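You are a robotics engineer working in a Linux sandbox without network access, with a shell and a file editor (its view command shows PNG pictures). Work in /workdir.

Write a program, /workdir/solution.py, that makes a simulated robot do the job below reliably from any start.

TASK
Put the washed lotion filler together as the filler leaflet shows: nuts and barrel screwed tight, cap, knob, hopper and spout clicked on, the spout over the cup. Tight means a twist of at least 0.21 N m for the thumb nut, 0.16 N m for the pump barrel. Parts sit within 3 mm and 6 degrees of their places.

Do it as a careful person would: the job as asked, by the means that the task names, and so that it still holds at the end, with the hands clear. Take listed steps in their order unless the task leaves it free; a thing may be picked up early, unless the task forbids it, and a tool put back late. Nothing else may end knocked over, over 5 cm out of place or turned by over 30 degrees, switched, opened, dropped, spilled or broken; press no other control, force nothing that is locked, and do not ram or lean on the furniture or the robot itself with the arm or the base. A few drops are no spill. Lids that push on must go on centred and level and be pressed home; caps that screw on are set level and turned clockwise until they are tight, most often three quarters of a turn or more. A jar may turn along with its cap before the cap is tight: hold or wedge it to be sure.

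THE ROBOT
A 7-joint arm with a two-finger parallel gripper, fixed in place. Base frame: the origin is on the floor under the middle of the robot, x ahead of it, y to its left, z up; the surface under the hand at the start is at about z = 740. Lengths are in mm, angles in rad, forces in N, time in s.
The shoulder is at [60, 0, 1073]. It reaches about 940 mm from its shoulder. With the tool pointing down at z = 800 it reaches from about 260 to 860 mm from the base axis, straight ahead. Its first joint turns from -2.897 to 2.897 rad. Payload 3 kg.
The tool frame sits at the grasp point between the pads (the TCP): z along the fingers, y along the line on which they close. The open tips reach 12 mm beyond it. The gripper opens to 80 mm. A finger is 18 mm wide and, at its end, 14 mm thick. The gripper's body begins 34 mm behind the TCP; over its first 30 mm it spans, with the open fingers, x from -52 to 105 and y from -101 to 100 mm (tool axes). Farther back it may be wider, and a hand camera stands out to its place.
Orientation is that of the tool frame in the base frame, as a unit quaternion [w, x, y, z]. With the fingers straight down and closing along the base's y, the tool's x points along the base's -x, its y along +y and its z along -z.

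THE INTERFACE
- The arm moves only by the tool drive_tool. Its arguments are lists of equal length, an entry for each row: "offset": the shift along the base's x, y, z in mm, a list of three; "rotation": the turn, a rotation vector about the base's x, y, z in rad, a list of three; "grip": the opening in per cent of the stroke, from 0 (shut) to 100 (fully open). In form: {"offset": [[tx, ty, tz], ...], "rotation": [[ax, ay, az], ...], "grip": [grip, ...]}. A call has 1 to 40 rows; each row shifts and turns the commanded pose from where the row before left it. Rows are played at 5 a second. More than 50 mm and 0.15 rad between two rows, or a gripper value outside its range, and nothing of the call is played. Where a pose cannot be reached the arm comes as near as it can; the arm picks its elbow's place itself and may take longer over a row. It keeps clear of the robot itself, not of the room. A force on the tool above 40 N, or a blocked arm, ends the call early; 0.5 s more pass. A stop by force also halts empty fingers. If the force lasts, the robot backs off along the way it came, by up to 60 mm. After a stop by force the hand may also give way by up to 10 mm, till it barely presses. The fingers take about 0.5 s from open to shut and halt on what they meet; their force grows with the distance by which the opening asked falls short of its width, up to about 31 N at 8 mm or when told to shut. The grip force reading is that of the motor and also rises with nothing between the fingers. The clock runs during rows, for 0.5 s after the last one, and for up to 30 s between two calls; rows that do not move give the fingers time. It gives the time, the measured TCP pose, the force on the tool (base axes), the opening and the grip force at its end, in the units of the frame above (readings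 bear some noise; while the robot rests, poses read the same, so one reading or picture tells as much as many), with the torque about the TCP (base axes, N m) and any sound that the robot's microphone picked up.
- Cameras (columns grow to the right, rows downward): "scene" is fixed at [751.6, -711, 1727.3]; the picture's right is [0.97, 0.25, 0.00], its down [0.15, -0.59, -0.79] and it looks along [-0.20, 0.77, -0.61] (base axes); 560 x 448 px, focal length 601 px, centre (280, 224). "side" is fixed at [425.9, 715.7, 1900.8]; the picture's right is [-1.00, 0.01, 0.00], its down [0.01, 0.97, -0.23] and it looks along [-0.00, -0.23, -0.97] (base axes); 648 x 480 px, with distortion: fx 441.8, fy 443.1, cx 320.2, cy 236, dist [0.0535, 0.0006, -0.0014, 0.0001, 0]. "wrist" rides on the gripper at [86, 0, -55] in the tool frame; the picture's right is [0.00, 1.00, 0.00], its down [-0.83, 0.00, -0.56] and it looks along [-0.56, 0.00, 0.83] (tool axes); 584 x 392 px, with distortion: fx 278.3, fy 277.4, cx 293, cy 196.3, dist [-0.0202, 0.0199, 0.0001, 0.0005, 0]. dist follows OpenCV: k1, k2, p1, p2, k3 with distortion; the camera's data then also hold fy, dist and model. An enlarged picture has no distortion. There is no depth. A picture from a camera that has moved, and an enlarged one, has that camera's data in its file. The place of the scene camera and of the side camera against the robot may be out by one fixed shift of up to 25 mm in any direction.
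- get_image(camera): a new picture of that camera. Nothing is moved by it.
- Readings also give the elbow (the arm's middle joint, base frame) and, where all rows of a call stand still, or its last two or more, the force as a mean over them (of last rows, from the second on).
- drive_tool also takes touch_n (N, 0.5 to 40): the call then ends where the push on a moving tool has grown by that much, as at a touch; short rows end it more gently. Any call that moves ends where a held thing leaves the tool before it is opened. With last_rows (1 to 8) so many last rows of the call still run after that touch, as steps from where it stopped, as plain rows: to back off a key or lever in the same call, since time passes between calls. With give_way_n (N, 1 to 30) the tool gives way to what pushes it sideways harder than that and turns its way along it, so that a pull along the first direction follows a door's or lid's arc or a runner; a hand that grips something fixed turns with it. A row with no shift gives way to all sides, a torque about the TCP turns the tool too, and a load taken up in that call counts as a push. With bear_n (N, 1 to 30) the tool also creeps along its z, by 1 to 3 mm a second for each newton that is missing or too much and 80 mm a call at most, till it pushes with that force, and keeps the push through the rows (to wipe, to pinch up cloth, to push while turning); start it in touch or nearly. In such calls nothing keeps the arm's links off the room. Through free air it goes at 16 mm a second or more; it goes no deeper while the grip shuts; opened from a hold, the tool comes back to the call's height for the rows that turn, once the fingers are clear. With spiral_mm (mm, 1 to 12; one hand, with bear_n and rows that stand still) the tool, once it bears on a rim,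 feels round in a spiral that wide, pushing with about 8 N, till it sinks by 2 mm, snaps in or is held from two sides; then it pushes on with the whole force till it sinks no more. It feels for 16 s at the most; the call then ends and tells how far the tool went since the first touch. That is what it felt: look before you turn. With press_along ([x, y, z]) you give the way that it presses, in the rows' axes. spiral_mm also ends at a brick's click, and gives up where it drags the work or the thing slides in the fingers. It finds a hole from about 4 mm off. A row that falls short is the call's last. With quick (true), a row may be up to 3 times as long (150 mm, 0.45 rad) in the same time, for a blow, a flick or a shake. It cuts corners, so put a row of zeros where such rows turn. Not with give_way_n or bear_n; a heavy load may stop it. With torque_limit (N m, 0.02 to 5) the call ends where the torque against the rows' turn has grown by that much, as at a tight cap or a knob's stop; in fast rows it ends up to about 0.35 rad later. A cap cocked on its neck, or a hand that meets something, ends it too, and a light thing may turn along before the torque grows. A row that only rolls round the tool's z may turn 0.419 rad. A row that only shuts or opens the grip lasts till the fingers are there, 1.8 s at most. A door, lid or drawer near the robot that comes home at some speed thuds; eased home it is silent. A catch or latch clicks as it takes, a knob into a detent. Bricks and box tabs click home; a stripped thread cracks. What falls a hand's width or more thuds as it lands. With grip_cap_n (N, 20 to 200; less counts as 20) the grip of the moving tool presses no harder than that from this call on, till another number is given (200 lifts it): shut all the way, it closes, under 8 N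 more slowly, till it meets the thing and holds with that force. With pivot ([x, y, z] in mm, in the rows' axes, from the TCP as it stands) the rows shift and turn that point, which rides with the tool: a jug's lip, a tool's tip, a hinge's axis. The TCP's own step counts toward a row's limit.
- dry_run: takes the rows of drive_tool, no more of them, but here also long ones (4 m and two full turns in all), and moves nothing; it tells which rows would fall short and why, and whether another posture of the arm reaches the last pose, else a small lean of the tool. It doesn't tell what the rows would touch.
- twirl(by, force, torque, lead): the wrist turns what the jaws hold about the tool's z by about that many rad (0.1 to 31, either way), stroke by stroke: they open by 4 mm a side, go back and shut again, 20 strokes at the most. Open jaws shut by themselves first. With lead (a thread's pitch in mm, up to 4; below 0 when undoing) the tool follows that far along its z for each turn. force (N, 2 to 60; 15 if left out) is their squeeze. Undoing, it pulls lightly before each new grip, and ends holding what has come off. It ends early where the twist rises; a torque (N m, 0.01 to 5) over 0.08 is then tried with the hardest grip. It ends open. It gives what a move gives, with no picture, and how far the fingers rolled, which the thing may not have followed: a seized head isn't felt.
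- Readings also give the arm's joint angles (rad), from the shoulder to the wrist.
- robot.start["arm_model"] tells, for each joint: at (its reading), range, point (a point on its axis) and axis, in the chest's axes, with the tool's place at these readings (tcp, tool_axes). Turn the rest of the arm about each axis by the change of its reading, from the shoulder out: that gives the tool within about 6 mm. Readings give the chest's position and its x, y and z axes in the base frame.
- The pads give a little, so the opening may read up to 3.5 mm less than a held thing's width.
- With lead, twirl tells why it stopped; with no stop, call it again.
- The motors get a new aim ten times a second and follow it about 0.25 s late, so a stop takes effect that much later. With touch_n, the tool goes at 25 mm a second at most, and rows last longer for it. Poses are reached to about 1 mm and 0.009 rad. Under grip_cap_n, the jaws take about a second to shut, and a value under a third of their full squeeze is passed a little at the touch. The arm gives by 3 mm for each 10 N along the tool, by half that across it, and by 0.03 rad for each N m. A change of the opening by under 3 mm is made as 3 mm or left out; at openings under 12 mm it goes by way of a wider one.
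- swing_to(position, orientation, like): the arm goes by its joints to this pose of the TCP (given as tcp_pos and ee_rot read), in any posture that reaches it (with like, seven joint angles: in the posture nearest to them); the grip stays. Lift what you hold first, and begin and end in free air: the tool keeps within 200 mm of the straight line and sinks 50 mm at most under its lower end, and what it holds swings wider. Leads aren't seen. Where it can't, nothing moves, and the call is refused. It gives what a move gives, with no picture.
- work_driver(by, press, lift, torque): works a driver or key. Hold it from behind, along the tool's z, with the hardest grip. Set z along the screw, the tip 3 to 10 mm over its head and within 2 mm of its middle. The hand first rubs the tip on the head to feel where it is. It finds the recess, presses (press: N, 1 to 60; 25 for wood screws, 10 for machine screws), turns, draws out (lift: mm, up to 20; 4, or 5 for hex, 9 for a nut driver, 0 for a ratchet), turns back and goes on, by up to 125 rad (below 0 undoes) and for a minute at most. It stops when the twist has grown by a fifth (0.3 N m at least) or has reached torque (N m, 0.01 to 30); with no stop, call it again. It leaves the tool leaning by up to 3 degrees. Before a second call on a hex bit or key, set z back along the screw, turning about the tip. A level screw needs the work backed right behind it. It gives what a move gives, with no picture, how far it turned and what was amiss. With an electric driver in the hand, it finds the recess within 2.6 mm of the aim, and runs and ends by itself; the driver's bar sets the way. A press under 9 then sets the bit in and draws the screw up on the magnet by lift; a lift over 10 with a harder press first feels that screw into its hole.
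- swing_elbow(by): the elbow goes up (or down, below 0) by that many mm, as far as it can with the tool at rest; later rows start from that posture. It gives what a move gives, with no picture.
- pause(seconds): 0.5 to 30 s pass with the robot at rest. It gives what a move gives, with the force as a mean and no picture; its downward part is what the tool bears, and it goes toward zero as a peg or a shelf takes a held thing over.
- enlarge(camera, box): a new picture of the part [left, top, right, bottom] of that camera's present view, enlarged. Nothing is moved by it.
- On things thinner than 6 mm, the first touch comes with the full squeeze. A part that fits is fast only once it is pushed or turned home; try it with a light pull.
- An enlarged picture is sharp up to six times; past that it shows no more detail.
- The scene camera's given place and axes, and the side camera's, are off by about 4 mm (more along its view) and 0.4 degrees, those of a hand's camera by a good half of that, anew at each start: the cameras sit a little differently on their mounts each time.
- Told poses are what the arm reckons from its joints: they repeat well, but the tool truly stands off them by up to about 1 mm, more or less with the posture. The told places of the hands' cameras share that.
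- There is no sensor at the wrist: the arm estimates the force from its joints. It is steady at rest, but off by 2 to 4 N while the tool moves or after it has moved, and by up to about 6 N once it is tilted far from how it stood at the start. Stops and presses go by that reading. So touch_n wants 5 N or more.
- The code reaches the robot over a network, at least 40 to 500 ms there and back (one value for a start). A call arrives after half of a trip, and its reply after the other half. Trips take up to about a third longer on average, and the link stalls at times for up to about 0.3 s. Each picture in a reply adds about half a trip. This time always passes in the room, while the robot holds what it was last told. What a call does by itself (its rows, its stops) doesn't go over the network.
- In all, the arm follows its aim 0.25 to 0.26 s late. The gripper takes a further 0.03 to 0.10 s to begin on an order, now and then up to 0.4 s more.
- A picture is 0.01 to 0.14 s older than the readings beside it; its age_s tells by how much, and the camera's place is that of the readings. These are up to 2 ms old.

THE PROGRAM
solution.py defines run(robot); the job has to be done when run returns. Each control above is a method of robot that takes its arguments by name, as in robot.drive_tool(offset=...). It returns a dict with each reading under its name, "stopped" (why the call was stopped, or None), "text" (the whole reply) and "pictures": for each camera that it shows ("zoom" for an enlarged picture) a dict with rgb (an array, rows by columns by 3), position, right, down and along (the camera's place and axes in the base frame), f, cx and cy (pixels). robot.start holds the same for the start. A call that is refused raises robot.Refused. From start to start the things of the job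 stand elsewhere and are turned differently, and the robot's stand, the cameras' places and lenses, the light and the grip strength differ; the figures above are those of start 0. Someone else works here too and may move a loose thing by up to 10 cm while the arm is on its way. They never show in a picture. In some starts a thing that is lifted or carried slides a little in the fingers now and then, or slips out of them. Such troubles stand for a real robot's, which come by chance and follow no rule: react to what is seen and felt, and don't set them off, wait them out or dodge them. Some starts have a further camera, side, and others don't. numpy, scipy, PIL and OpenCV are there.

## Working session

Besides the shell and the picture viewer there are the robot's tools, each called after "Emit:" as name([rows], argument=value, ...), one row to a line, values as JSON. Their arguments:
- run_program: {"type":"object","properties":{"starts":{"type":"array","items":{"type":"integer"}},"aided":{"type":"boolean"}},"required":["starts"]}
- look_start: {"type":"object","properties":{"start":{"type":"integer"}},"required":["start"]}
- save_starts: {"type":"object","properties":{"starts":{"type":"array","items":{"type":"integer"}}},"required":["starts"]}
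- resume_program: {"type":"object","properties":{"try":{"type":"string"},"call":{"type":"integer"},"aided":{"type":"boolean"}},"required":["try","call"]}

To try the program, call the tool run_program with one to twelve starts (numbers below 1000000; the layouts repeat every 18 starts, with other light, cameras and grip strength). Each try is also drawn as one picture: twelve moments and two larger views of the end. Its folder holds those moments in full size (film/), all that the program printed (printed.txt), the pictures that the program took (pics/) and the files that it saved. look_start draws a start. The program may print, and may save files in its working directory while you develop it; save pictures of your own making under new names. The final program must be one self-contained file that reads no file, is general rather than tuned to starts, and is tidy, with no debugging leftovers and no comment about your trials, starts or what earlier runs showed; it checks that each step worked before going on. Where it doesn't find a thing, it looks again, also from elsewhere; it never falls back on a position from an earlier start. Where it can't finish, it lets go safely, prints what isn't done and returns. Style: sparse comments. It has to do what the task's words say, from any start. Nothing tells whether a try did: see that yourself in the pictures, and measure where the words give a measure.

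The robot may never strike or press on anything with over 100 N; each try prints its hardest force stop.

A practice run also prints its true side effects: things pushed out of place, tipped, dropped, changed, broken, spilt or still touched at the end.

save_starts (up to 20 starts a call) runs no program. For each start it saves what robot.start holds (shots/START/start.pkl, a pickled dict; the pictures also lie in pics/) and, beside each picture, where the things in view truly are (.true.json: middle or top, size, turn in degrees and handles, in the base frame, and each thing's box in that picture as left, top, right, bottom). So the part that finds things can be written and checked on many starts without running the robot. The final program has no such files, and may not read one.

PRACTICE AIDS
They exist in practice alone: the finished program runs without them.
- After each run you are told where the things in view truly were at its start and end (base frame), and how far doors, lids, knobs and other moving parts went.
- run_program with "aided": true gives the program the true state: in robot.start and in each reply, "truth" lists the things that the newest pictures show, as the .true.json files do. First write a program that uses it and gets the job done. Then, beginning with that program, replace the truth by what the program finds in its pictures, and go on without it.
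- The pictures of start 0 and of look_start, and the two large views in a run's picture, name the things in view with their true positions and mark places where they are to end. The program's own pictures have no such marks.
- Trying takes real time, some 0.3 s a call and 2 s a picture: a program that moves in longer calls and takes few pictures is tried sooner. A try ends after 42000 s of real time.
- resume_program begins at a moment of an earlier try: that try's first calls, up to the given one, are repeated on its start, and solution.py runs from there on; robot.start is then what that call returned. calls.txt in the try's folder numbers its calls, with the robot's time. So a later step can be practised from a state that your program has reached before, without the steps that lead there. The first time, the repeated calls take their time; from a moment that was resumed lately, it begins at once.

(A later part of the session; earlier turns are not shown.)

View /tmp/a.png

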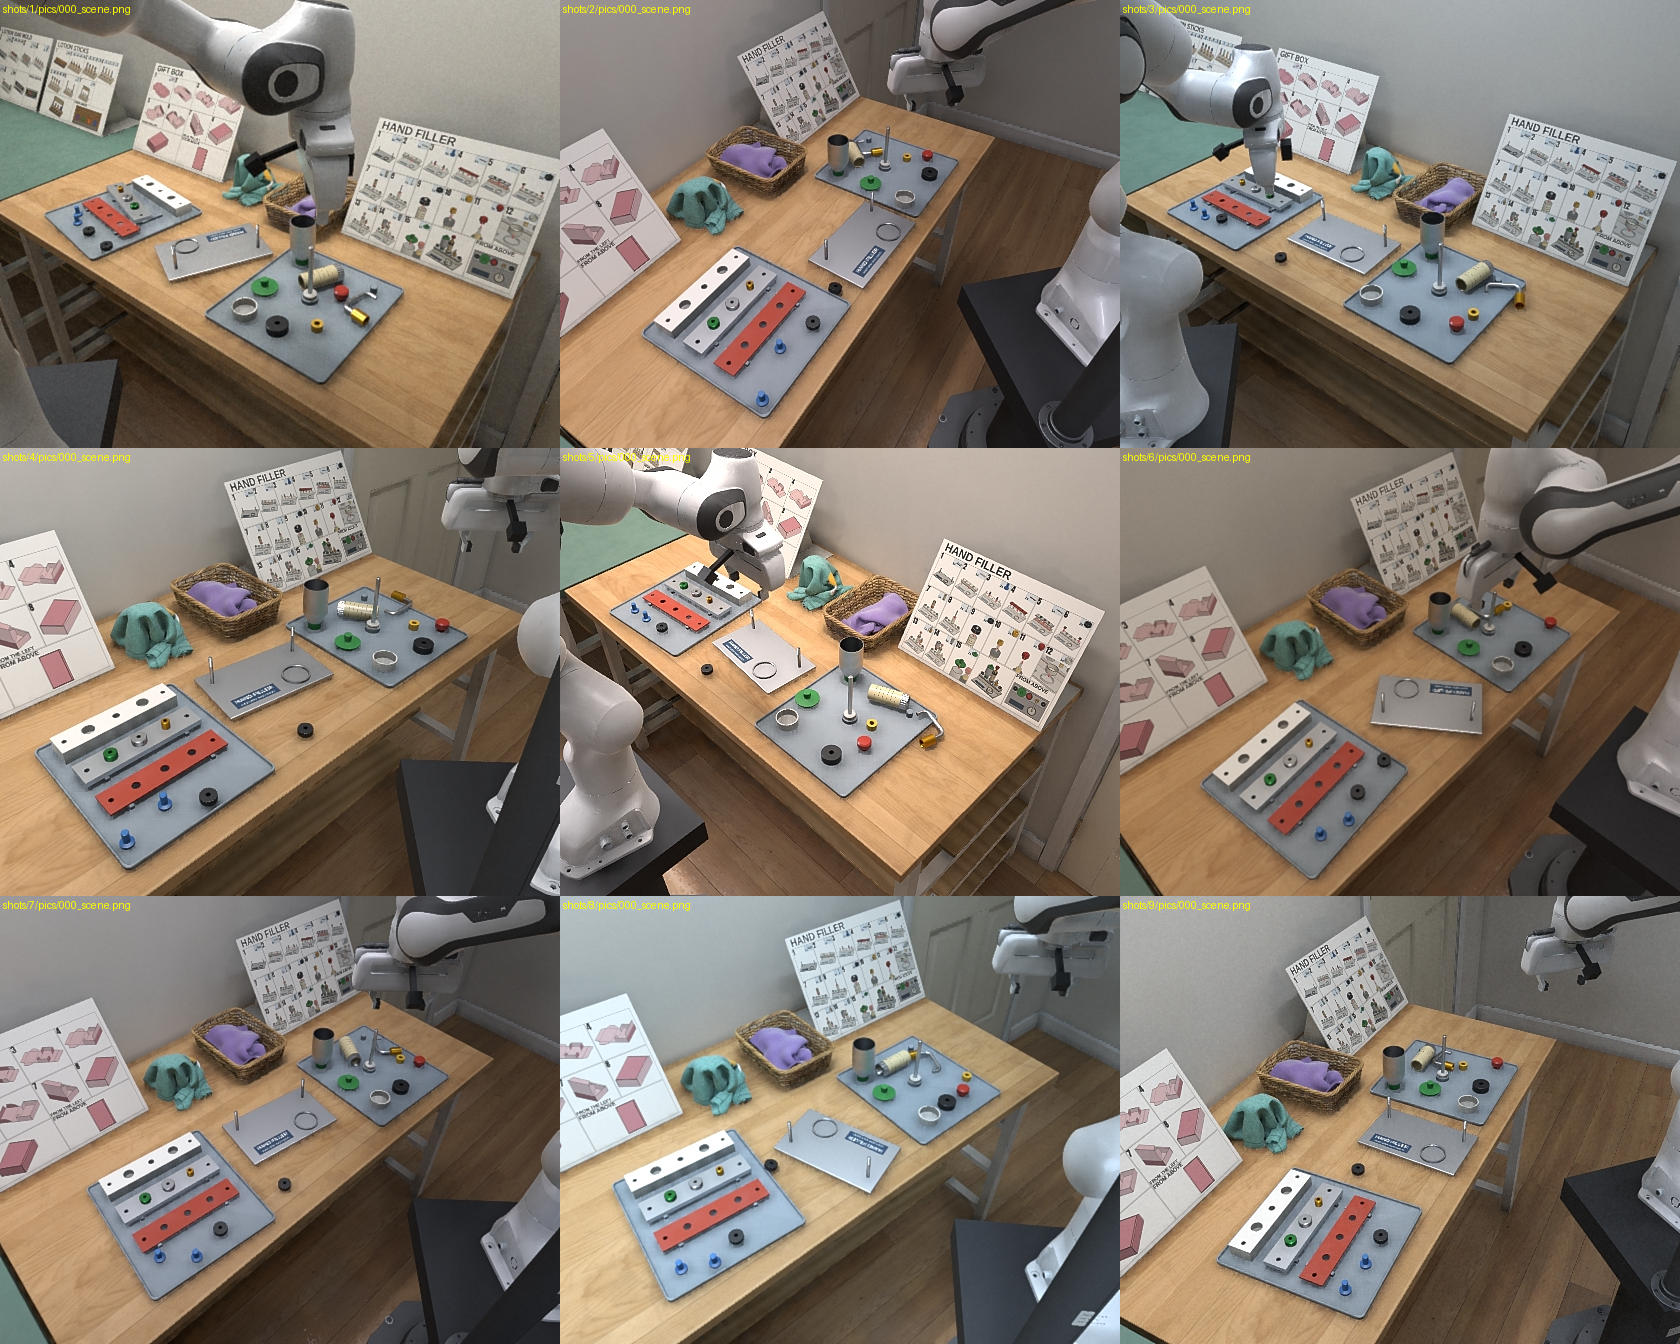

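View /tmp/b.png

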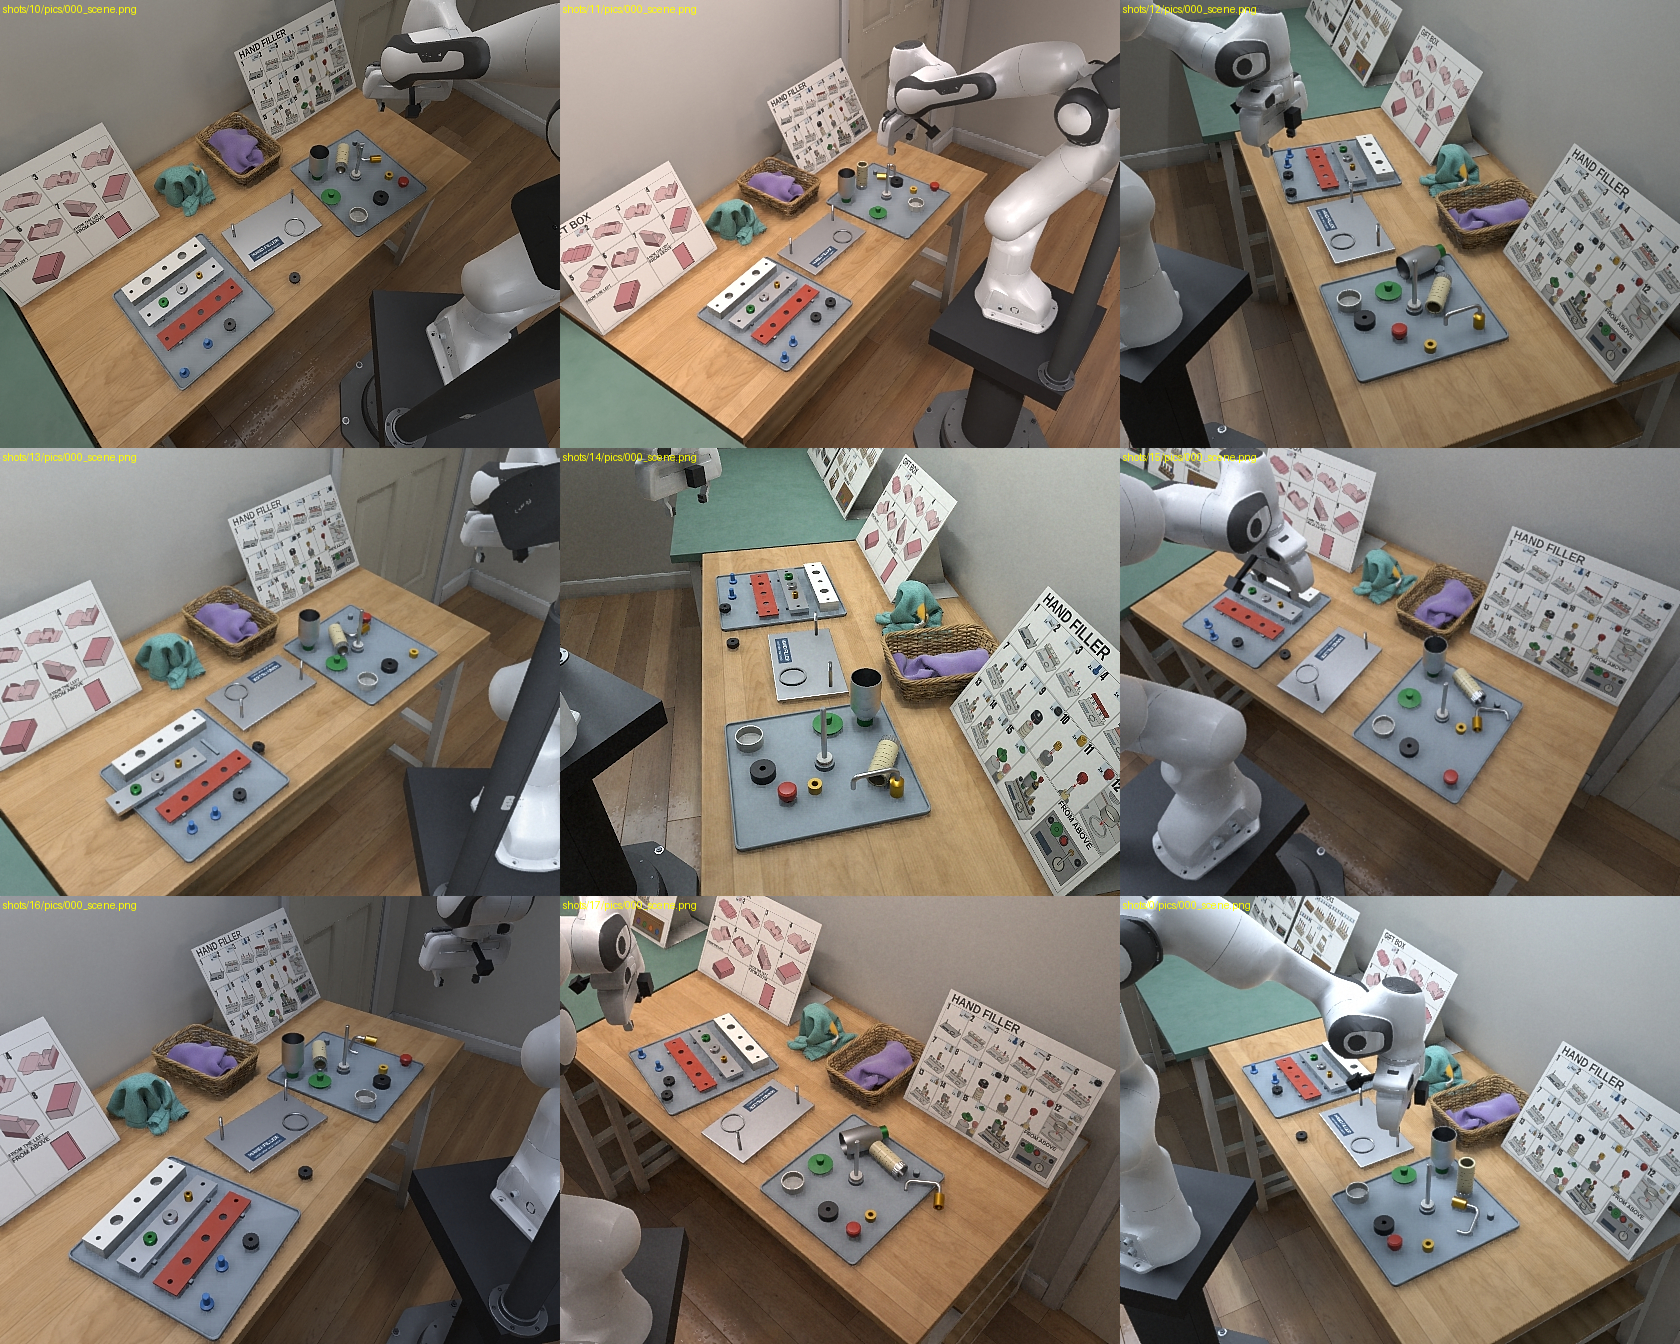

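```bash
cd /workdir; cat > tab.py <<'E'
import json,glob,pickle
import numpy as np
T={}
for s in range(18):
    th={}
    for f in glob.glob(f'shots/{s}/pics/*.true.json'):
        for t in json.load(open(f))['things']:
            th[(t['name'],tuple(t['centre']))]=t
    T[s]=list(th.values())
names=sorted({t['name'] for s in T for t in T[s]})
print(names)
for n in names:
    print(n)
    for s in T:
        print('  ',s,' | '.join(f"{[int(v) for v in t['centre']]} y{t['yaw']:.0f} t{t['tilt']} z{[int(v) for v in t['foot_top_z']]}"+str({k:v for k,v in t.items() if k not in('name','centre','size','yaw','tilt','foot_top_z','box')} or '') for t in T[s] if t['name']==n))
for s in range(18):
    d=pickle.load(open(f'shots/{s}/start.pkl','rb'))
    print(s,d['tcp_pos'],d['ee_rot'],d['chest position'],d['joint angles'],{k:(v['rgb'].shape,round(v['f'])) for k,v in d['pictures'].items()})
E
python3 tab.py
```

```text
['barrel cap', 'check valve', 'dose collar', 'drip cup', 'filler base', 'gasket', 'hopper lid', 'piston', 'plunger knob', 'port cover', 'pump barrel', 'spout', 'thumb nut', 'valve block']
barrel cap
   0 [498, 143, 754] y-45 t0 z[745, 763]
   1 [460, 251, 754] y-45 t0 z[745, 763]
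   2 [543, 148, 754] y76 t0 z[745, 763]
   3 [531, 180, 754] y-45 t0 z[745, 763]
   4 [500, 121, 754] y65 t0 z[745, 763]
   5 [453, -198, 754] y52 t0 z[745, 763]
   6 [453, -98, 754] y-90 t0 z[745, 763]
   7 [509, 198, 754] y-47 t0 z[745, 763]
   8 [496, 216, 754] y-45 t0 z[745, 763]
   9 [527, 260, 754] y-44 t0 z[745, 763]
   10 [456, 175, 754] y-51 t0 z[745, 763]
   11 [575, -283, 754] y-30 t0 z[745, 763]
   12 [479, 173, 754] y-45 t0 z[745, 763]
   13 [496, 216, 754] y-45 t0 z[745, 763]
   14 [473, 173, 754] y-43 t0 z[745, 763]
   15 [395, -235, 754] y-50 t0 z[745, 763]
   16 [460, 180, 754] y-45 t0 z[745, 763]
   17 [473, 238, 754] y24 t0 z[745, 763]
check valve
   0 [-35, 633, 759] y179 t0 z[745, 774] | [46, 601, 759] y134 t0 z[745, 774]
   1 [-16, 746, 759] y-96 t0 z[745, 774] | [-8, 701, 759] y-54 t0 z[745, 774]
   2 [-6, 670, 759] y-50 t0 z[745, 774] | [90, 626, 759] y47 t0 z[745, 774]
   3 [9, 682, 759] y59 t0 z[745, 774] | [45, 633, 759] y-45 t0 z[745, 774]
   4 [-31, 645, 759] y93 t0 z[745, 774] | [41, 604, 759] y143 t0 z[745, 774]
   5 [436, 553, 759] y-100 t0 z[745, 774] | [437, 498, 759] y-85 t0 z[745, 774]
   6 [440, 586, 759] y-179 t0 z[745, 774] | [425, 530, 759] y165 t0 z[745, 774]
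   7 [-3, 738, 759] y-51 t0 z[745, 774] | [1, 665, 759] y-109 t0 z[745, 774]
   8 [-2, 725, 759] y-49 t0 z[745, 774] | [17, 667, 759] y25 t0 z[745, 774]
   9 [19, 752, 759] y72 t0 z[745, 774] | [65, 701, 759] y-42 t0 z[745, 774]
   10 [-71, 669, 759] y-107 t0 z[745, 774] | [-1, 624, 759] y-45 t0 z[745, 774]
   11 [407, 524, 759] y-67 t0 z[745, 774] | [422, 472, 759] y3 t0 z[745, 774]
   12 [-28, 699, 759] y-48 t0 z[745, 774] | [-3, 646, 759] y122 t0 z[745, 774]
   13 [-12, 680, 759] y-124 t0 z[745, 774] | [22, 635, 759] y-44 t0 z[745, 774]
   14 [-59, 675, 759] y-43 t0 z[745, 774] | [-1, 609, 759] y-152 t0 z[745, 774]
   15 [382, 442, 759] y148 t0 z[745, 774] | [361, 394, 759] y54 t0 z[745, 774]
   16 [-68, 658, 759] y-40 t0 z[745, 774] | [-2, 628, 759] y-44 t0 z[745, 774]
   17 [-28, 768, 759] y-23 t0 z[745, 774] | [28, 716, 759] y-57 t0 z[745, 774]
dose collar
   0 [602, 112, 753] y-135 t0 z[745, 761]
   1 [537, 243, 753] y-168 t0 z[745, 761]
   2 [631, 185, 753] y137 t0 z[745, 761]
   3 [666, 165, 753] y88 t0 z[745, 761]
   4 [587, 128, 753] y145 t0 z[745, 761]
   5 [579, -202, 753] y3 t0 z[745, 761]
   6 [586, -215, 753] y38 t0 z[745, 761]
   7 [627, 183, 753] y-47 t0 z[745, 761]
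   8 [601, 158, 753] y119 t0 z[745, 761]
   9 [631, 268, 753] y35 t0 z[745, 761]
   10 [543, 142, 753] y95 t0 z[745, 761]
   11 [505, -277, 753] y114 t0 z[745, 761]
   12 [628, 161, 753] y176 t0 z[745, 761]
   13 [548, 144, 753] y28 t0 z[745, 761]
   14 [568, 196, 753] y145 t0 z[745, 761]
   15 [507, -304, 753] y15 t0 z[745, 761]
   16 [514, 158, 753] y24 t0 z[745, 761]
   17 [564, 223, 753] y-33 t0 z[745, 761]
drip cup
   0 [415, 220, 756] y-117 t0 z[745, 767]
   1 [401, 303, 756] y138 t0 z[745, 767]
   2 [452, 252, 756] y-71 t0 z[745, 767]
   3 [455, 251, 756] y57 t0 z[745, 767]
   4 [435, 214, 756] y-46 t0 z[745, 767]
   5 [453, -56, 756] y-90 t0 z[745, 767]
   6 [453, -6, 756] y-90 t0 z[745, 767]
   7 [454, 260, 756] y-132 t0 z[745, 767]
   8 [440, 262, 756] y45 t0 z[745, 767]
   9 [461, 324, 756] y-44 t0 z[745, 767]
   10 [384, 246, 756] y94 t0 z[745, 767]
   11 [455, -208, 756] y87 t0 z[745, 767]
   12 [425, 208, 756] y46 t0 z[745, 767]
   13 [431, 281, 756] y-45 t0 z[745, 767]
   14 [401, 219, 756] y-85 t0 z[745, 767]
   15 [403, -156, 756] y-90 t0 z[745, 767]
   16 [395, 245, 756] y-45 t0 z[745, 767]
   17 [395, 316, 756] y-45 t0 z[745, 767]
filler base
   0 [361, 452, 777] y-46 t0 z[740, 815]
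   1 [340, 535, 777] y-162 t0 z[740, 815]
   2 [336, 392, 777] y-47 t0 z[740, 815]
   3 [405, 477, 777] y-43 t0 z[740, 815]
   4 [381, 467, 777] y-53 t0 z[740, 815]
   5 [567, 162, 777] y-95 t0 z[740, 815]
   6 [511, 204, 777] y37 t0 z[740, 815]
   7 [369, 516, 777] y-52 t0 z[740, 815]
   8 [325, 470, 777] y65 t0 z[740, 815]
   9 [381, 485, 777] y-135 t0 z[740, 815]
   10 [335, 491, 777] y-51 t0 z[740, 815]
   11 [597, 113, 777] y-92 t0 z[740, 815]
   12 [297, 454, 777] y-44 t0 z[740, 815]
   13 [402, 551, 777] y133 t0 z[740, 815]
   14 [337, 481, 777] y-46 t0 z[740, 815]
   15 [472, 67, 777] y-178 t0 z[740, 815]
   16 [345, 492, 777] y-55 t0 z[740, 815]
   17 [306, 524, 777] y-132 t0 z[740, 815]
gasket
   0 [103, 629, 755] y-45 t0 z[753, 757]
   1 [72, 718, 755] y-54 t0 z[753, 757]
   2 [146, 653, 755] y-45 t0 z[753, 757]
   3 [122, 661, 755] y-45 t0 z[753, 757]
   4 [111, 617, 755] y-45 t0 z[753, 757]
   5 [514, 470, 755] y-85 t0 z[753, 757]
   6 [523, 522, 755] y-83 t0 z[753, 757]
   7 [95, 699, 755] y-50 t0 z[753, 757]
   8 [120, 699, 755] y-49 t0 z[753, 757]
   9 [139, 734, 755] y-42 t0 z[753, 757]
   10 [76, 653, 755] y-45 t0 z[753, 757]
   11 [499, 406, 755] y-90 t0 z[753, 757]
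   12 [93, 673, 755] y-48 t0 z[753, 757]
   13 [98, 664, 755] y-44 t0 z[753, 757]
   14 [65, 660, 755] y-43 t0 z[753, 757]
   15 [466, 371, 755] y-87 t0 z[753, 757]
   16 [57, 652, 755] y-40 t0 z[753, 757]
   17 [109, 728, 755] y-57 t0 z[753, 757]
hopper lid
   0 [501, 309, 760] y-5 t0 z[745, 775]
   1 [448, 375, 760] y155 t0 z[745, 775]
   2 [540, 320, 760] y-45 t0 z[745, 775]
   3 [540, 344, 760] y137 t0 z[745, 775]
   4 [510, 288, 760] y-46 t0 z[745, 775]
   5 [535, -36, 760] y-50 t0 z[745, 775]
   6 [558, -6, 760] y-90 t0 z[745, 775]
   7 [522, 337, 760] y-47 t0 z[745, 775]
   8 [518, 371, 760] y42 t0 z[745, 775]
   9 [559, 390, 760] y-11 t0 z[745, 775]
   10 [454, 322, 760] y91 t0 z[745, 775]
   11 [536, -104, 760] y143 t0 z[745, 775]
   12 [486, 275, 760] y50 t0 z[745, 775]
   13 [505, 355, 760] y-45 t0 z[745, 775]
   14 [497, 336, 760] y140 t0 z[745, 775]
   15 [508, -156, 760] y-90 t0 z[745, 775]
   16 [494, 333, 760] y-144 t0 z[745, 775]
   17 [457, 371, 760] y127 t0 z[745, 775]
piston
   0 [576, 221, 812] y-45 t0 z[745, 880]
   1 [538, 329, 812] y-45 t0 z[745, 880]
   2 [609, 258, 812] y-45 t0 z[745, 880]
   3 [609, 258, 812] y-45 t0 z[745, 880]
   4 [578, 225, 812] y-46 t0 z[745, 880]
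   5 [563, -148, 812] y-90 t0 z[745, 880]
   6 [563, -98, 812] y-90 t0 z[745, 880]
   7 [589, 274, 812] y-47 t0 z[745, 880]
   8 [573, 293, 812] y-45 t0 z[745, 880]
   9 [604, 339, 812] y-44 t0 z[745, 880]
   10 [541, 244, 812] y-51 t0 z[745, 880]
   11 [563, -198, 812] y-90 t0 z[745, 880]
   12 [556, 251, 812] y-45 t0 z[745, 880]
   13 [573, 293, 812] y-45 t0 z[745, 880]
   14 [548, 253, 812] y-43 t0 z[745, 880]
   15 [513, -248, 812] y-90 t0 z[745, 880]
   16 [538, 258, 812] y-45 t0 z[745, 880]
   17 [538, 329, 812] y-45 t0 z[745, 880]
plunger knob
   0 [534, 97, 758] y118 t0 z[745, 772]
   1 [603, 325, 758] y132 t0 z[745, 772]
   2 [620, 127, 758] y-168 t0 z[745, 772]
   3 [623, 135, 758] y25 t0 z[745, 772]
   4 [580, 65, 758] y-46 t0 z[745, 772]
   5 [523, -230, 758] y-1 t0 z[745, 772]
   6 [456, -229, 758] y-91 t0 z[745, 772]
   7 [611, 133, 758] y-67 t0 z[745, 772]
   8 [539, 174, 758] y45 t0 z[745, 772]
   9 [607, 177, 758] y-24 t0 z[745, 772]
   10 [514, 103, 758] y-51 t0 z[745, 772]
   11 [453, -329, 758] y103 t0 z[745, 772]
   12 [559, 168, 758] y172 t0 z[745, 772]
   13 [696, 260, 758] y91 t0 z[745, 772]
   14 [540, 156, 758] y108 t0 z[745, 772]
   15 [385, -352, 758] y109 t0 z[745, 772]
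   16 [536, 88, 758] y141 t0 z[745, 772]
   17 [525, 186, 758] y-45 t0 z[745, 772]
port cover
   0 [158, 684, 766] y-45 t0 z[753, 779]
   1 [111, 787, 766] y117 t0 z[753, 779]
   2 [202, 708, 766] y-45 t0 z[753, 779]
   3 [174, 732, 766] y137 t0 z[753, 779]
   4 [166, 672, 766] y-45 t0 z[753, 779]
   5 [591, 476, 766] y-85 t0 z[753, 779]
   6 [601, 531, 766] y-83 t0 z[753, 779]
   7 [155, 750, 766] y-50 t0 z[753, 779]
   8 [179, 750, 766] y-49 t0 z[753, 779]
   9 [191, 792, 766] y-42 t0 z[753, 779]
   10 [131, 708, 766] y-45 t0 z[753, 779]
   11 [577, 406, 766] y-90 t0 z[753, 779]
   12 [152, 725, 766] y-48 t0 z[753, 779]
   13 [107, 767, 765] y-46 t4 z[745, 786]
   14 [118, 717, 766] y-43 t0 z[753, 779]
   15 [544, 375, 766] y-87 t0 z[753, 779]
   16 [106, 712, 766] y-40 t0 z[753, 779]
   17 [174, 770, 766] y-57 t0 z[753, 779]
pump barrel
   0 [647, 292, 792] y-45 t0 z[745, 840]
   1 [571, 379, 764] y53 t90 z[745, 783]
   2 [672, 334, 764] y67 t90 z[745, 783]
   3 [696, 281, 764] y47 t90 z[745, 783]
   4 [630, 256, 764] y104 t90 z[745, 783]
   5 [666, -177, 764] y-160 t90 z[745, 783]
   6 [641, -89, 764] y36 t90 z[745, 783]
   7 [644, 327, 764] y72 t90 z[745, 783]
   8 [626, 351, 764] y86 t90 z[745, 783]
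   9 [692, 361, 764] y46 t90 z[741, 786]
   10 [599, 285, 764] y82 t90 z[745, 783]
   11 [663, -198, 792] y-90 t0 z[745, 840]
   12 [592, 301, 764] y-173 t90 z[740, 788]
   13 [593, 345, 764] y40 t90 z[745, 783]
   14 [639, 304, 764] y-165 t90 z[742, 786]
   15 [618, -259, 764] y139 t90 z[745, 783]
   16 [595, 310, 764] y-100 t90 z[745, 783]
   17 [615, 372, 764] y-143 t90 z[745, 783]
spout
   0 [657, 210, 754] y82 t90 z[737, 770]
   1 [643, 288, 754] y-145 t90 z[737, 770]
   2 [708, 283, 754] y-179 t90 z[737, 770]
   3 [750, 225, 752] y-151 t86 z[735, 770]
   4 [686, 158, 752] y-95 t86 z[734, 770]
   5 [660, -294, 755] y-107 t90 z[739, 770]
   6 [627, -161, 754] y-180 t90 z[737, 770]
   7 [689, 217, 754] y-169 t90 z[737, 770]
   8 [653, 265, 754] y27 t90 z[737, 770]
   9 [676, 300, 754] y137 t90 z[737, 770]
   10 [638, 202, 754] y-171 t90 z[737, 770]
   11 [636, -316, 756] y-58 t90 z[743, 769]
   12 [671, 234, 778] y-45 t2 z[742, 814]
   13 [659, 308, 754] y-134 t90 z[737, 770]
   14 [663, 240, 778] y-43 t2 z[742, 814]
   15 [573, -349, 754] y123 t90 z[737, 770]
   16 [641, 176, 752] y-163 t86 z[734, 770]
   17 [687, 283, 752] y-144 t86 z[735, 770]
thumb nut
   0 [74, 553, 753] y-45 t0 z[745, 762] | [213, 385, 748] y-146 t0 z[740, 757]
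   1 [32, 646, 753] y-54 t0 z[745, 762] | [87, 573, 753] y-107 t0 z[745, 762]
   2 [129, 554, 753] y-164 t0 z[745, 762] | [207, 492, 751] y56 t19 z[737, 765]
   3 [91, 611, 753] y120 t0 z[745, 762] | [250, 426, 748] y-25 t0 z[740, 757]
   4 [54, 536, 753] y14 t0 z[745, 762] | [220, 382, 748] y69 t0 z[740, 757]
   5 [443, 430, 753] y-85 t0 z[745, 762] | [430, 216, 748] y104 t0 z[740, 757]
   6 [454, 479, 753] y-83 t0 z[745, 762] | [470, 390, 753] y103 t0 z[745, 762]
   7 [61, 626, 753] y-50 t0 z[745, 762] | [181, 498, 748] y104 t0 z[740, 757]
   8 [70, 640, 753] y107 t0 z[745, 762] | [255, 609, 751] y-172 t19 z[736, 766]
   9 [116, 656, 753] y-42 t0 z[745, 762] | [322, 648, 748] y22 t0 z[740, 757]
   10 [47, 576, 753] y-45 t0 z[745, 762] | [184, 421, 748] y-91 t0 z[740, 757]
   11 [425, 372, 753] y-90 t0 z[745, 762] | [425, 306, 753] y-90 t0 z[745, 762]
   12 [31, 596, 753] y112 t0 z[745, 762] | [86, 522, 754] y-152 t3 z[745, 763]
   13 [71, 587, 753] y-44 t0 z[745, 762] | [208, 553, 751] y-102 t21 z[736, 766]
   14 [32, 546, 754] y-133 t3 z[745, 763] | [153, 444, 748] y-137 t0 z[740, 757]
   15 [384, 323, 753] y-148 t0 z[745, 762] | [431, 193, 748] y-106 t0 z[740, 757]
   16 [36, 573, 753] y-40 t0 z[745, 762] | [187, 439, 748] y-176 t0 z[740, 757]
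   17 [65, 659, 753] y-57 t0 z[745, 762] | [67, 606, 753] y31 t0 z[745, 762]
valve block
   0 [213, 739, 759] y-45 t0 z[745, 773]
   1 [198, 810, 759] y-54 t0 z[745, 773]
   2 [257, 763, 759] y-45 t0 z[745, 773]
   3 [232, 771, 759] y-45 t0 z[745, 773]
   4 [221, 728, 759] y-45 t0 z[745, 773]
   5 [669, 482, 759] y-85 t0 z[745, 773]
   6 [678, 540, 759] y-83 t0 z[745, 773]
   7 [214, 801, 759] y-50 t0 z[745, 773]
   8 [237, 801, 759] y-49 t0 z[745, 773]
   9 [243, 850, 759] y-42 t0 z[745, 773]
   10 [186, 763, 759] y-45 t0 z[745, 773]
   11 [655, 406, 759] y-90 t0 z[745, 773]
   12 [210, 777, 759] y-48 t0 z[745, 773]
   13 [207, 776, 759] y-44 t0 z[745, 773]
   14 [171, 774, 759] y-43 t0 z[745, 773]
   15 [621, 378, 759] y-87 t0 z[745, 773]
   16 [156, 772, 759] y-40 t0 z[745, 773]
   17 [240, 812, 759] y-57 t0 z[745, 773]
0 [512.9, 224.4, 990.9] [0.0, -0.001, 1.0, -0.001] [-0.0, -0.0, 1072.9] [0.443, -0.023, 0.017, 2.318, 0.0, 0.846, 0.461] {'scene': ((448, 560, 3), 601), 'wrist': ((392, 584, 3), 278), 'side': ((480, 648, 3), 442)}
1 [517.4, 208.2, 1053.7] [0.001, 0.0, 1.0, 0.001] [0.0, 0.0, 1072.9] [0.422, -0.115, 0.005, 2.25, 0.002, 1.004, 0.426] {'scene': ((448, 560, 3), 499), 'wrist': ((392, 584, 3), 278), 'side': ((480, 648, 3), 469)}
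2 [428.5, 227.4, 1044.6] [0.0, 0.0, 1.0, 0.0] [-0.1, -0.1, 1073.0] [0.525, -0.314, 0.028, 2.48, 0.01, 0.976, 0.545] {'scene': ((448, 560, 3), 459), 'wrist': ((392, 584, 3), 278), 'side': ((480, 648, 3), 486)}
3 [255.5, 386.1, 997.0] [0.0, 0.0, 1.0, 0.0] [-0.1, 0.0, 1073.0] [1.087, -0.243, 0.014, 2.546, 0.005, 0.838, 1.1] {'scene': ((448, 560, 3), 615), 'wrist': ((392, 584, 3), 278), 'side': ((480, 648, 3), 642)}
4 [462.2, 39.5, 1010.7] [0.0, 0.0, 1.0, 0.0] [-0.0, 0.0, 1073.2] [0.094, -0.356, 0.005, 2.616, 0.002, 0.881, 0.096] {'scene': ((448, 560, 3), 549), 'wrist': ((392, 584, 3), 278), 'side': ((480, 648, 3), 543)}
5 [479.4, 71.8, 1055.1] [-0.002, -0.001, 1.0, 0.0] [-0.1, -0.3, 1072.9] [0.157, -0.347, 0.012, 2.484, 0.005, 1.011, 0.162] {'scene': ((448, 560, 3), 615), 'wrist': ((392, 584, 3), 278), 'side': ((480, 648, 3), 449)}
6 [429.9, 132.3, 1071.2] [-0.001, 0.0, 1.0, 0.0] [0.1, -0.1, 1073.0] [0.34, -0.473, 0.003, 2.55, 0.002, 1.068, 0.342] {'scene': ((448, 560, 3), 493), 'wrist': ((392, 584, 3), 278), 'side': ((480, 648, 3), 484)}
7 [398.0, 277.5, 1082.2] [0.0, 0.0, 1.0, 0.0] [-0.2, -0.1, 1073.0] [0.653, -0.342, 0.033, 2.405, 0.012, 1.079, 0.677] {'scene': ((448, 560, 3), 466), 'wrist': ((392, 584, 3), 278), 'side': ((480, 648, 3), 444)}
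8 [483.6, 85.1, 1083.4] [0.001, 0.0, 1.0, 0.0] [0.1, 0.0, 1073.1] [0.19, -0.36, 0.007, 2.419, 0.003, 1.08, 0.195] {'scene': ((448, 560, 3), 496), 'wrist': ((392, 584, 3), 278), 'side': ((480, 648, 3), 557)}
9 [396.5, 152.9, 1098.6] [0.0, 0.0, 1.0, 0.0] [0.0, -0.0, 1073.0] [0.389, -0.578, 0.035, 2.557, 0.021, 1.162, 0.408] {'scene': ((448, 560, 3), 615), 'wrist': ((392, 584, 3), 278), 'side': ((480, 648, 3), 562)}
10 [524.9, 174.8, 1038.2] [0.0, 0.0, 1.0, 0.0] [-0.2, -0.1, 1072.8] [0.353, -0.113, 0.007, 2.292, 0.0, 0.963, 0.358] {'scene': ((448, 560, 3), 415), 'wrist': ((392, 584, 3), 278), 'side': ((480, 648, 3), 446)}
11 [434.2, -35.5, 1090.9] [0.0, -0.001, 1.0, -0.001] [-0.1, 0.0, 1073.0] [-0.08, -0.55, -0.012, 2.557, -0.009, 1.134, -0.089] {'scene': ((448, 560, 3), 615), 'wrist': ((392, 584, 3), 278), 'side': ((480, 648, 3), 614)}
12 [193.8, 353.1, 1016.8] [0.0, 0.0, 1.0, 0.0] [0.1, 0.0, 1072.9] [1.185, -0.454, 0.023, 2.683, 0.014, 0.915, 1.199] {'scene': ((448, 560, 3), 615), 'wrist': ((392, 584, 3), 278), 'side': ((480, 648, 3), 507)}
13 [498.0, 0.8, 1086.9] [0.0, 0.0, 1.0, 0.0] [0.0, 0.2, 1073.1] [0.002, -0.342, 0.0, 2.393, 0.0, 1.091, 0.002] {'scene': ((448, 560, 3), 615), 'wrist': ((392, 584, 3), 278), 'side': ((480, 648, 3), 643)}
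14 [44.5, 473.5, 1054.7] [0.0, 0.0, 1.0, 0.0] [-0.1, -0.1, 1072.9] [1.031, -0.237, 0.55, 2.339, 0.147, 1.009, 1.491] {'scene': ((448, 560, 3), 529), 'wrist': ((392, 584, 3), 278), 'side': ((480, 648, 3), 549)}
15 [415.5, 126.2, 1037.8] [0.0, 0.0, 1.0, 0.0] [-0.0, -0.1, 1072.8] [0.333, -0.489, 0.007, 2.651, 0.003, 0.979, 0.337] {'scene': ((448, 560, 3), 468), 'wrist': ((392, 584, 3), 278), 'side': ((480, 648, 3), 490)}
16 [504.7, 10.4, 994.3] [0.0, 0.0, 1.0, 0.0] [0.1, 0.0, 1072.9] [0.023, -0.201, 0.002, 2.512, 0.0, 0.831, 0.023] {'scene': ((448, 560, 3), 498), 'wrist': ((392, 584, 3), 278), 'side': ((480, 648, 3), 523)}
17 [73.9, 532.7, 1081.0] [0.0, 0.0, 1.0, 0.001] [-0.1, -0.1, 1073.0] [1.382, -0.052, 0.161, 2.105, 0.009, 1.087, 1.538] {'scene': ((448, 560, 3), 615), 'wrist': ((392, 584, 3), 278), 'side': ((480, 648, 3), 473)}
```

```bash
cd /workdir; cat > solution.py <<'E'
import numpy as np, cv2
from PIL import Image
def run(robot):
    big=np.zeros((1200,1500,3),np.uint8)
    for y in (110,175,240):
        for x in (335,400,467):
            r=robot.enlarge(camera='scene',box=[x,y,x+93,y+74])
            z=r['pictures']['zoom']; print(r['text'],z['f'],z['cx'],z['cy'])
E
```

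```text
(no output)
```

Emit:
run_program(starts=[1])

```text
start 1: the program ran to its end; ended at 2 s after 9 calls; force stops 0; side effects: none; picture: runs/003_start1/film.png
truly, at the start (base frame, mm): filler base middle [340.0, 535.0, 777.0], turned -162.0 degrees; valve block middle [198.0, 810.0, 759.0], turned -54.0 degrees; check valve middle [-16.0, 746.0, 759.0], turned -96.0 degrees; check valve middle [-8.0, 701.0, 759.0], turned -54.0 degrees; gasket middle [72.0, 718.0, 755.0], turned -54.0 degrees; port cover middle [111.0, 787.0, 766.0], turned 117.0 degrees; piston middle [538.0, 329.0, 812.0], turned -45.0 degrees; dose collar middle [537.0, 243.0, 753.0], turned -168.0 degrees; drip cup middle [401.0, 303.0, 756.0], turned 138.0 degrees; hopper lid middle [448.0, 375.0, 760.0], turned 155.0 degrees; thumb nut middle [32.0, 646.0, 753.0], turned -54.0 degrees; thumb nut middle [87.0, 573.0, 753.0], turned -107.0 degrees; pump barrel middle [571.0, 379.0, 764.0], turned 53.0 degrees; barrel cap middle [460.0, 251.0, 754.0], turned -45.0 degrees; plunger knob middle [603.0, 325.0, 758.0], turned 132.0 degrees; spout middle [643.0, 288.0, 754.0], turned -145.0 degrees
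truly, at the end (base frame, mm): filler base middle [340.0, 535.0, 777.0], turned -162.0 degrees; valve block middle [198.0, 810.0, 759.0], turned -54.0 degrees; check valve middle [-16.0, 746.0, 759.0], turned -96.0 degrees; check valve middle [-8.0, 701.0, 759.0], turned -54.0 degrees; gasket middle [72.0, 718.0, 755.0], turned -54.0 degrees; port cover middle [111.0, 787.0, 766.0], turned 117.0 degrees; piston middle [538.0, 329.0, 812.0], turned -45.0 degrees; dose collar middle [537.0, 243.0, 753.0], turned -168.0 degrees; drip cup middle [401.0, 303.0, 756.0], turned 138.0 degrees; hopper lid middle [448.0, 375.0, 760.0], turned 155.0 degrees; thumb nut middle [32.0, 646.0, 753.0], turned -54.0 degrees; thumb nut middle [87.0, 573.0, 753.0], turned -107.0 degrees; pump barrel middle [571.0, 379.0, 764.0], turned 53.0 degrees; barrel cap middle [460.0, 251.0, 754.0], turned -45.0 degrees; plunger knob middle [603.0, 325.0, 758.0], turned 132.0 degrees; spout middle [643.0, 288.0, 754.0], turned -145.0 degrees
6.02 times; it has an f, cx and cy of its own 3002.8 -331.2 687.7
6.02 times; it has an f, cx and cy of its own 3002.8 -722.6 687.7
6.02 times; it has an f, cx and cy of its own 3002.8 -1126.0 687.7
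6.02 times; it has an f, cx and cy of its own 3002.8 -331.2 296.3
6.02 times; it has an f, cx and cy of its own 3002.8 -722.6 296.3
6.02 times; it has an f, cx and cy of its own 3002.8 -1126.0 296.3
6.02 times; it has an f, cx and cy of its own 3002.8 -331.2 -95.1
6.02 times; it has an f, cx and cy of its own 3002.8 -722.6 -95.1
6.02 times; it has an f, cx and cy of its own 3002.8 -1126.0 -95.1
```

```bash
cd /workdir; python3 - <<'E'
import json,numpy as np
from PIL import Image
M=Image.new('RGB',(1400,1250))
for i in range(1,10):
    j=json.load(open(f'runs/003_start1/pics/{i:03d}_zoom.json'))
    M.paste(Image.open(f'runs/003_start1/pics/{i:03d}_zoom.png'),(int(round(-331.2-j['cx'])),int(round(687.7-j['cy']))))
M.save('/tmp/leaf.png')
E
```

```text
(no output)
```

View /tmp/leaf.png

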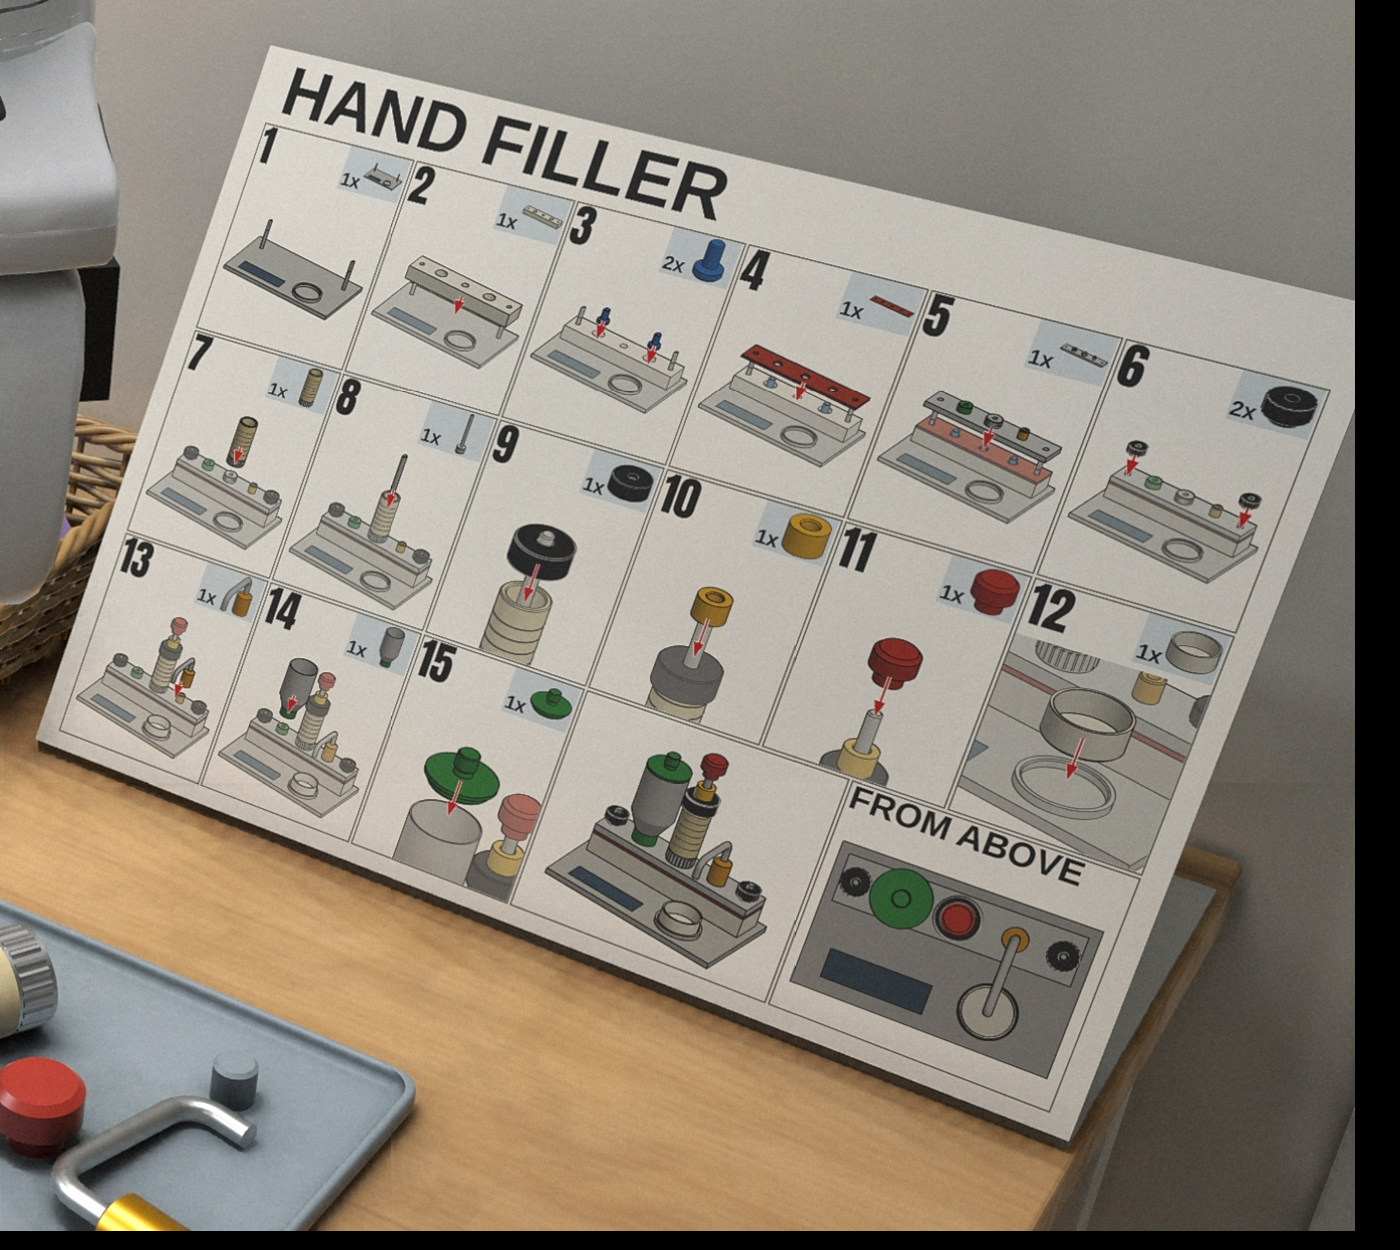

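```bash
cd /workdir; mkdir -p dev; cat > dev/x0.py <<'E'
import numpy as np, cv2, time
from scipy.spatial.transform import Rotation as Rot
def q2R(q): return Rot.from_quat([q[1],q[2],q[3],q[0]]).as_matrix()
def down(yaw): return Rot.from_euler('z',yaw).as_matrix()@np.diag([-1.,1,-1])
class A:
    def __init__(s,robot):
        s.r=robot; s.last=robot.start; s.g=100
    @property
    def p(s): return np.array(s.last['tcp_pos'])
    @property
    def R(s): return q2R(s.last['ee_rot'])
    def go(s,p=None,R=None,g=None,step=40,rs=0.13,**kw):
        if g is not None: s.g=g
        d=np.zeros(3) if p is None else np.array(p,float)-s.p
        w=np.zeros(3) if R is None else Rot.from_matrix(R@s.R.T).as_rotvec()
        n=max(1,int(np.ceil(np.linalg.norm(d)/step)),int(np.ceil(np.linalg.norm(w)/rs)))
        while n>0:
            k=min(n,40)
            t=time.time()
            s.last=s.r.drive_tool(offset=[list(d/n)]*k,rotation=[list(w/n)]*k,grip=[s.g]*k,**kw)
            d=d*(n-k)/n;w=w*(n-k)/n;n-=k
        return s.last
    def zoomat(s,cam,P,half):
        pic=s.r.get_image(camera=cam)['pictures'][cam] if cam=='wrist' else s.r.start['pictures'][cam]
        v=np.array(P)-pic['position']; z=v@pic['along']
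        u=pic['cx']+pic['f']*(v@pic['right'])/z; w=pic['cy']+pic['f']*(v@pic['down'])/z
        h=half*pic['f']/z; H,W=pic['rgb'].shape[:2]
        return s.r.enlarge(camera=cam,box=[max(0,int(u-h*W/H)),max(0,int(w-h)),min(W,int(u+h*W/H)),min(H,int(w+h))])
E
cat dev/x0.py > solution.py; cat >> solution.py <<'E'
def run(robot):
    a=A(robot)
    t=time.time()
    r=a.go([450,0,1000]); print(r['text'],list(r.keys()),list(r['pictures'].keys()),time.time()-t)
    for i in range(3):
        r=robot.drive_tool(offset=[[0,0,0]],rotation=[[0,0,0]],grip=[100]); print(r['tcp_pos'],r['ee_rot'],r['clock'],r['ft_force'],time.time()-t)
    r=robot.dry_run(offset=[[600,0,0]],rotation=[[0,0,0]],grip=[100]); print(r)
    for yaw in (0.25,0.25+np.pi/4,0.25+np.pi/2):
        a.go([520,0,1000],down(yaw))
        a.zoomat('scene',a.p+[0,0,70],150)
        a.zoomat('side',a.p+[0,0,70],150)
        print(a.last['text'],time.time()-t)
    # tool level, pointing at the scene camera's left
    Y=np.radians(45)
    for P,hs in (([361,452,760],110),([158,684,760],130),([20,600,755],70),([560,140,755],70),([650,240,770],80),([560,340,790],80)):
        P=np.array(P,float)
        R=down(Y)
        cam=P-R@np.array([-0.56,0,0.83])*330
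        a.go(cam-R@np.array([86,0,-55]),R)
        print(a.last['text'],time.time()-t)
        a.zoomat('wrist',P,hs)
E
```

```text
(no output)
```

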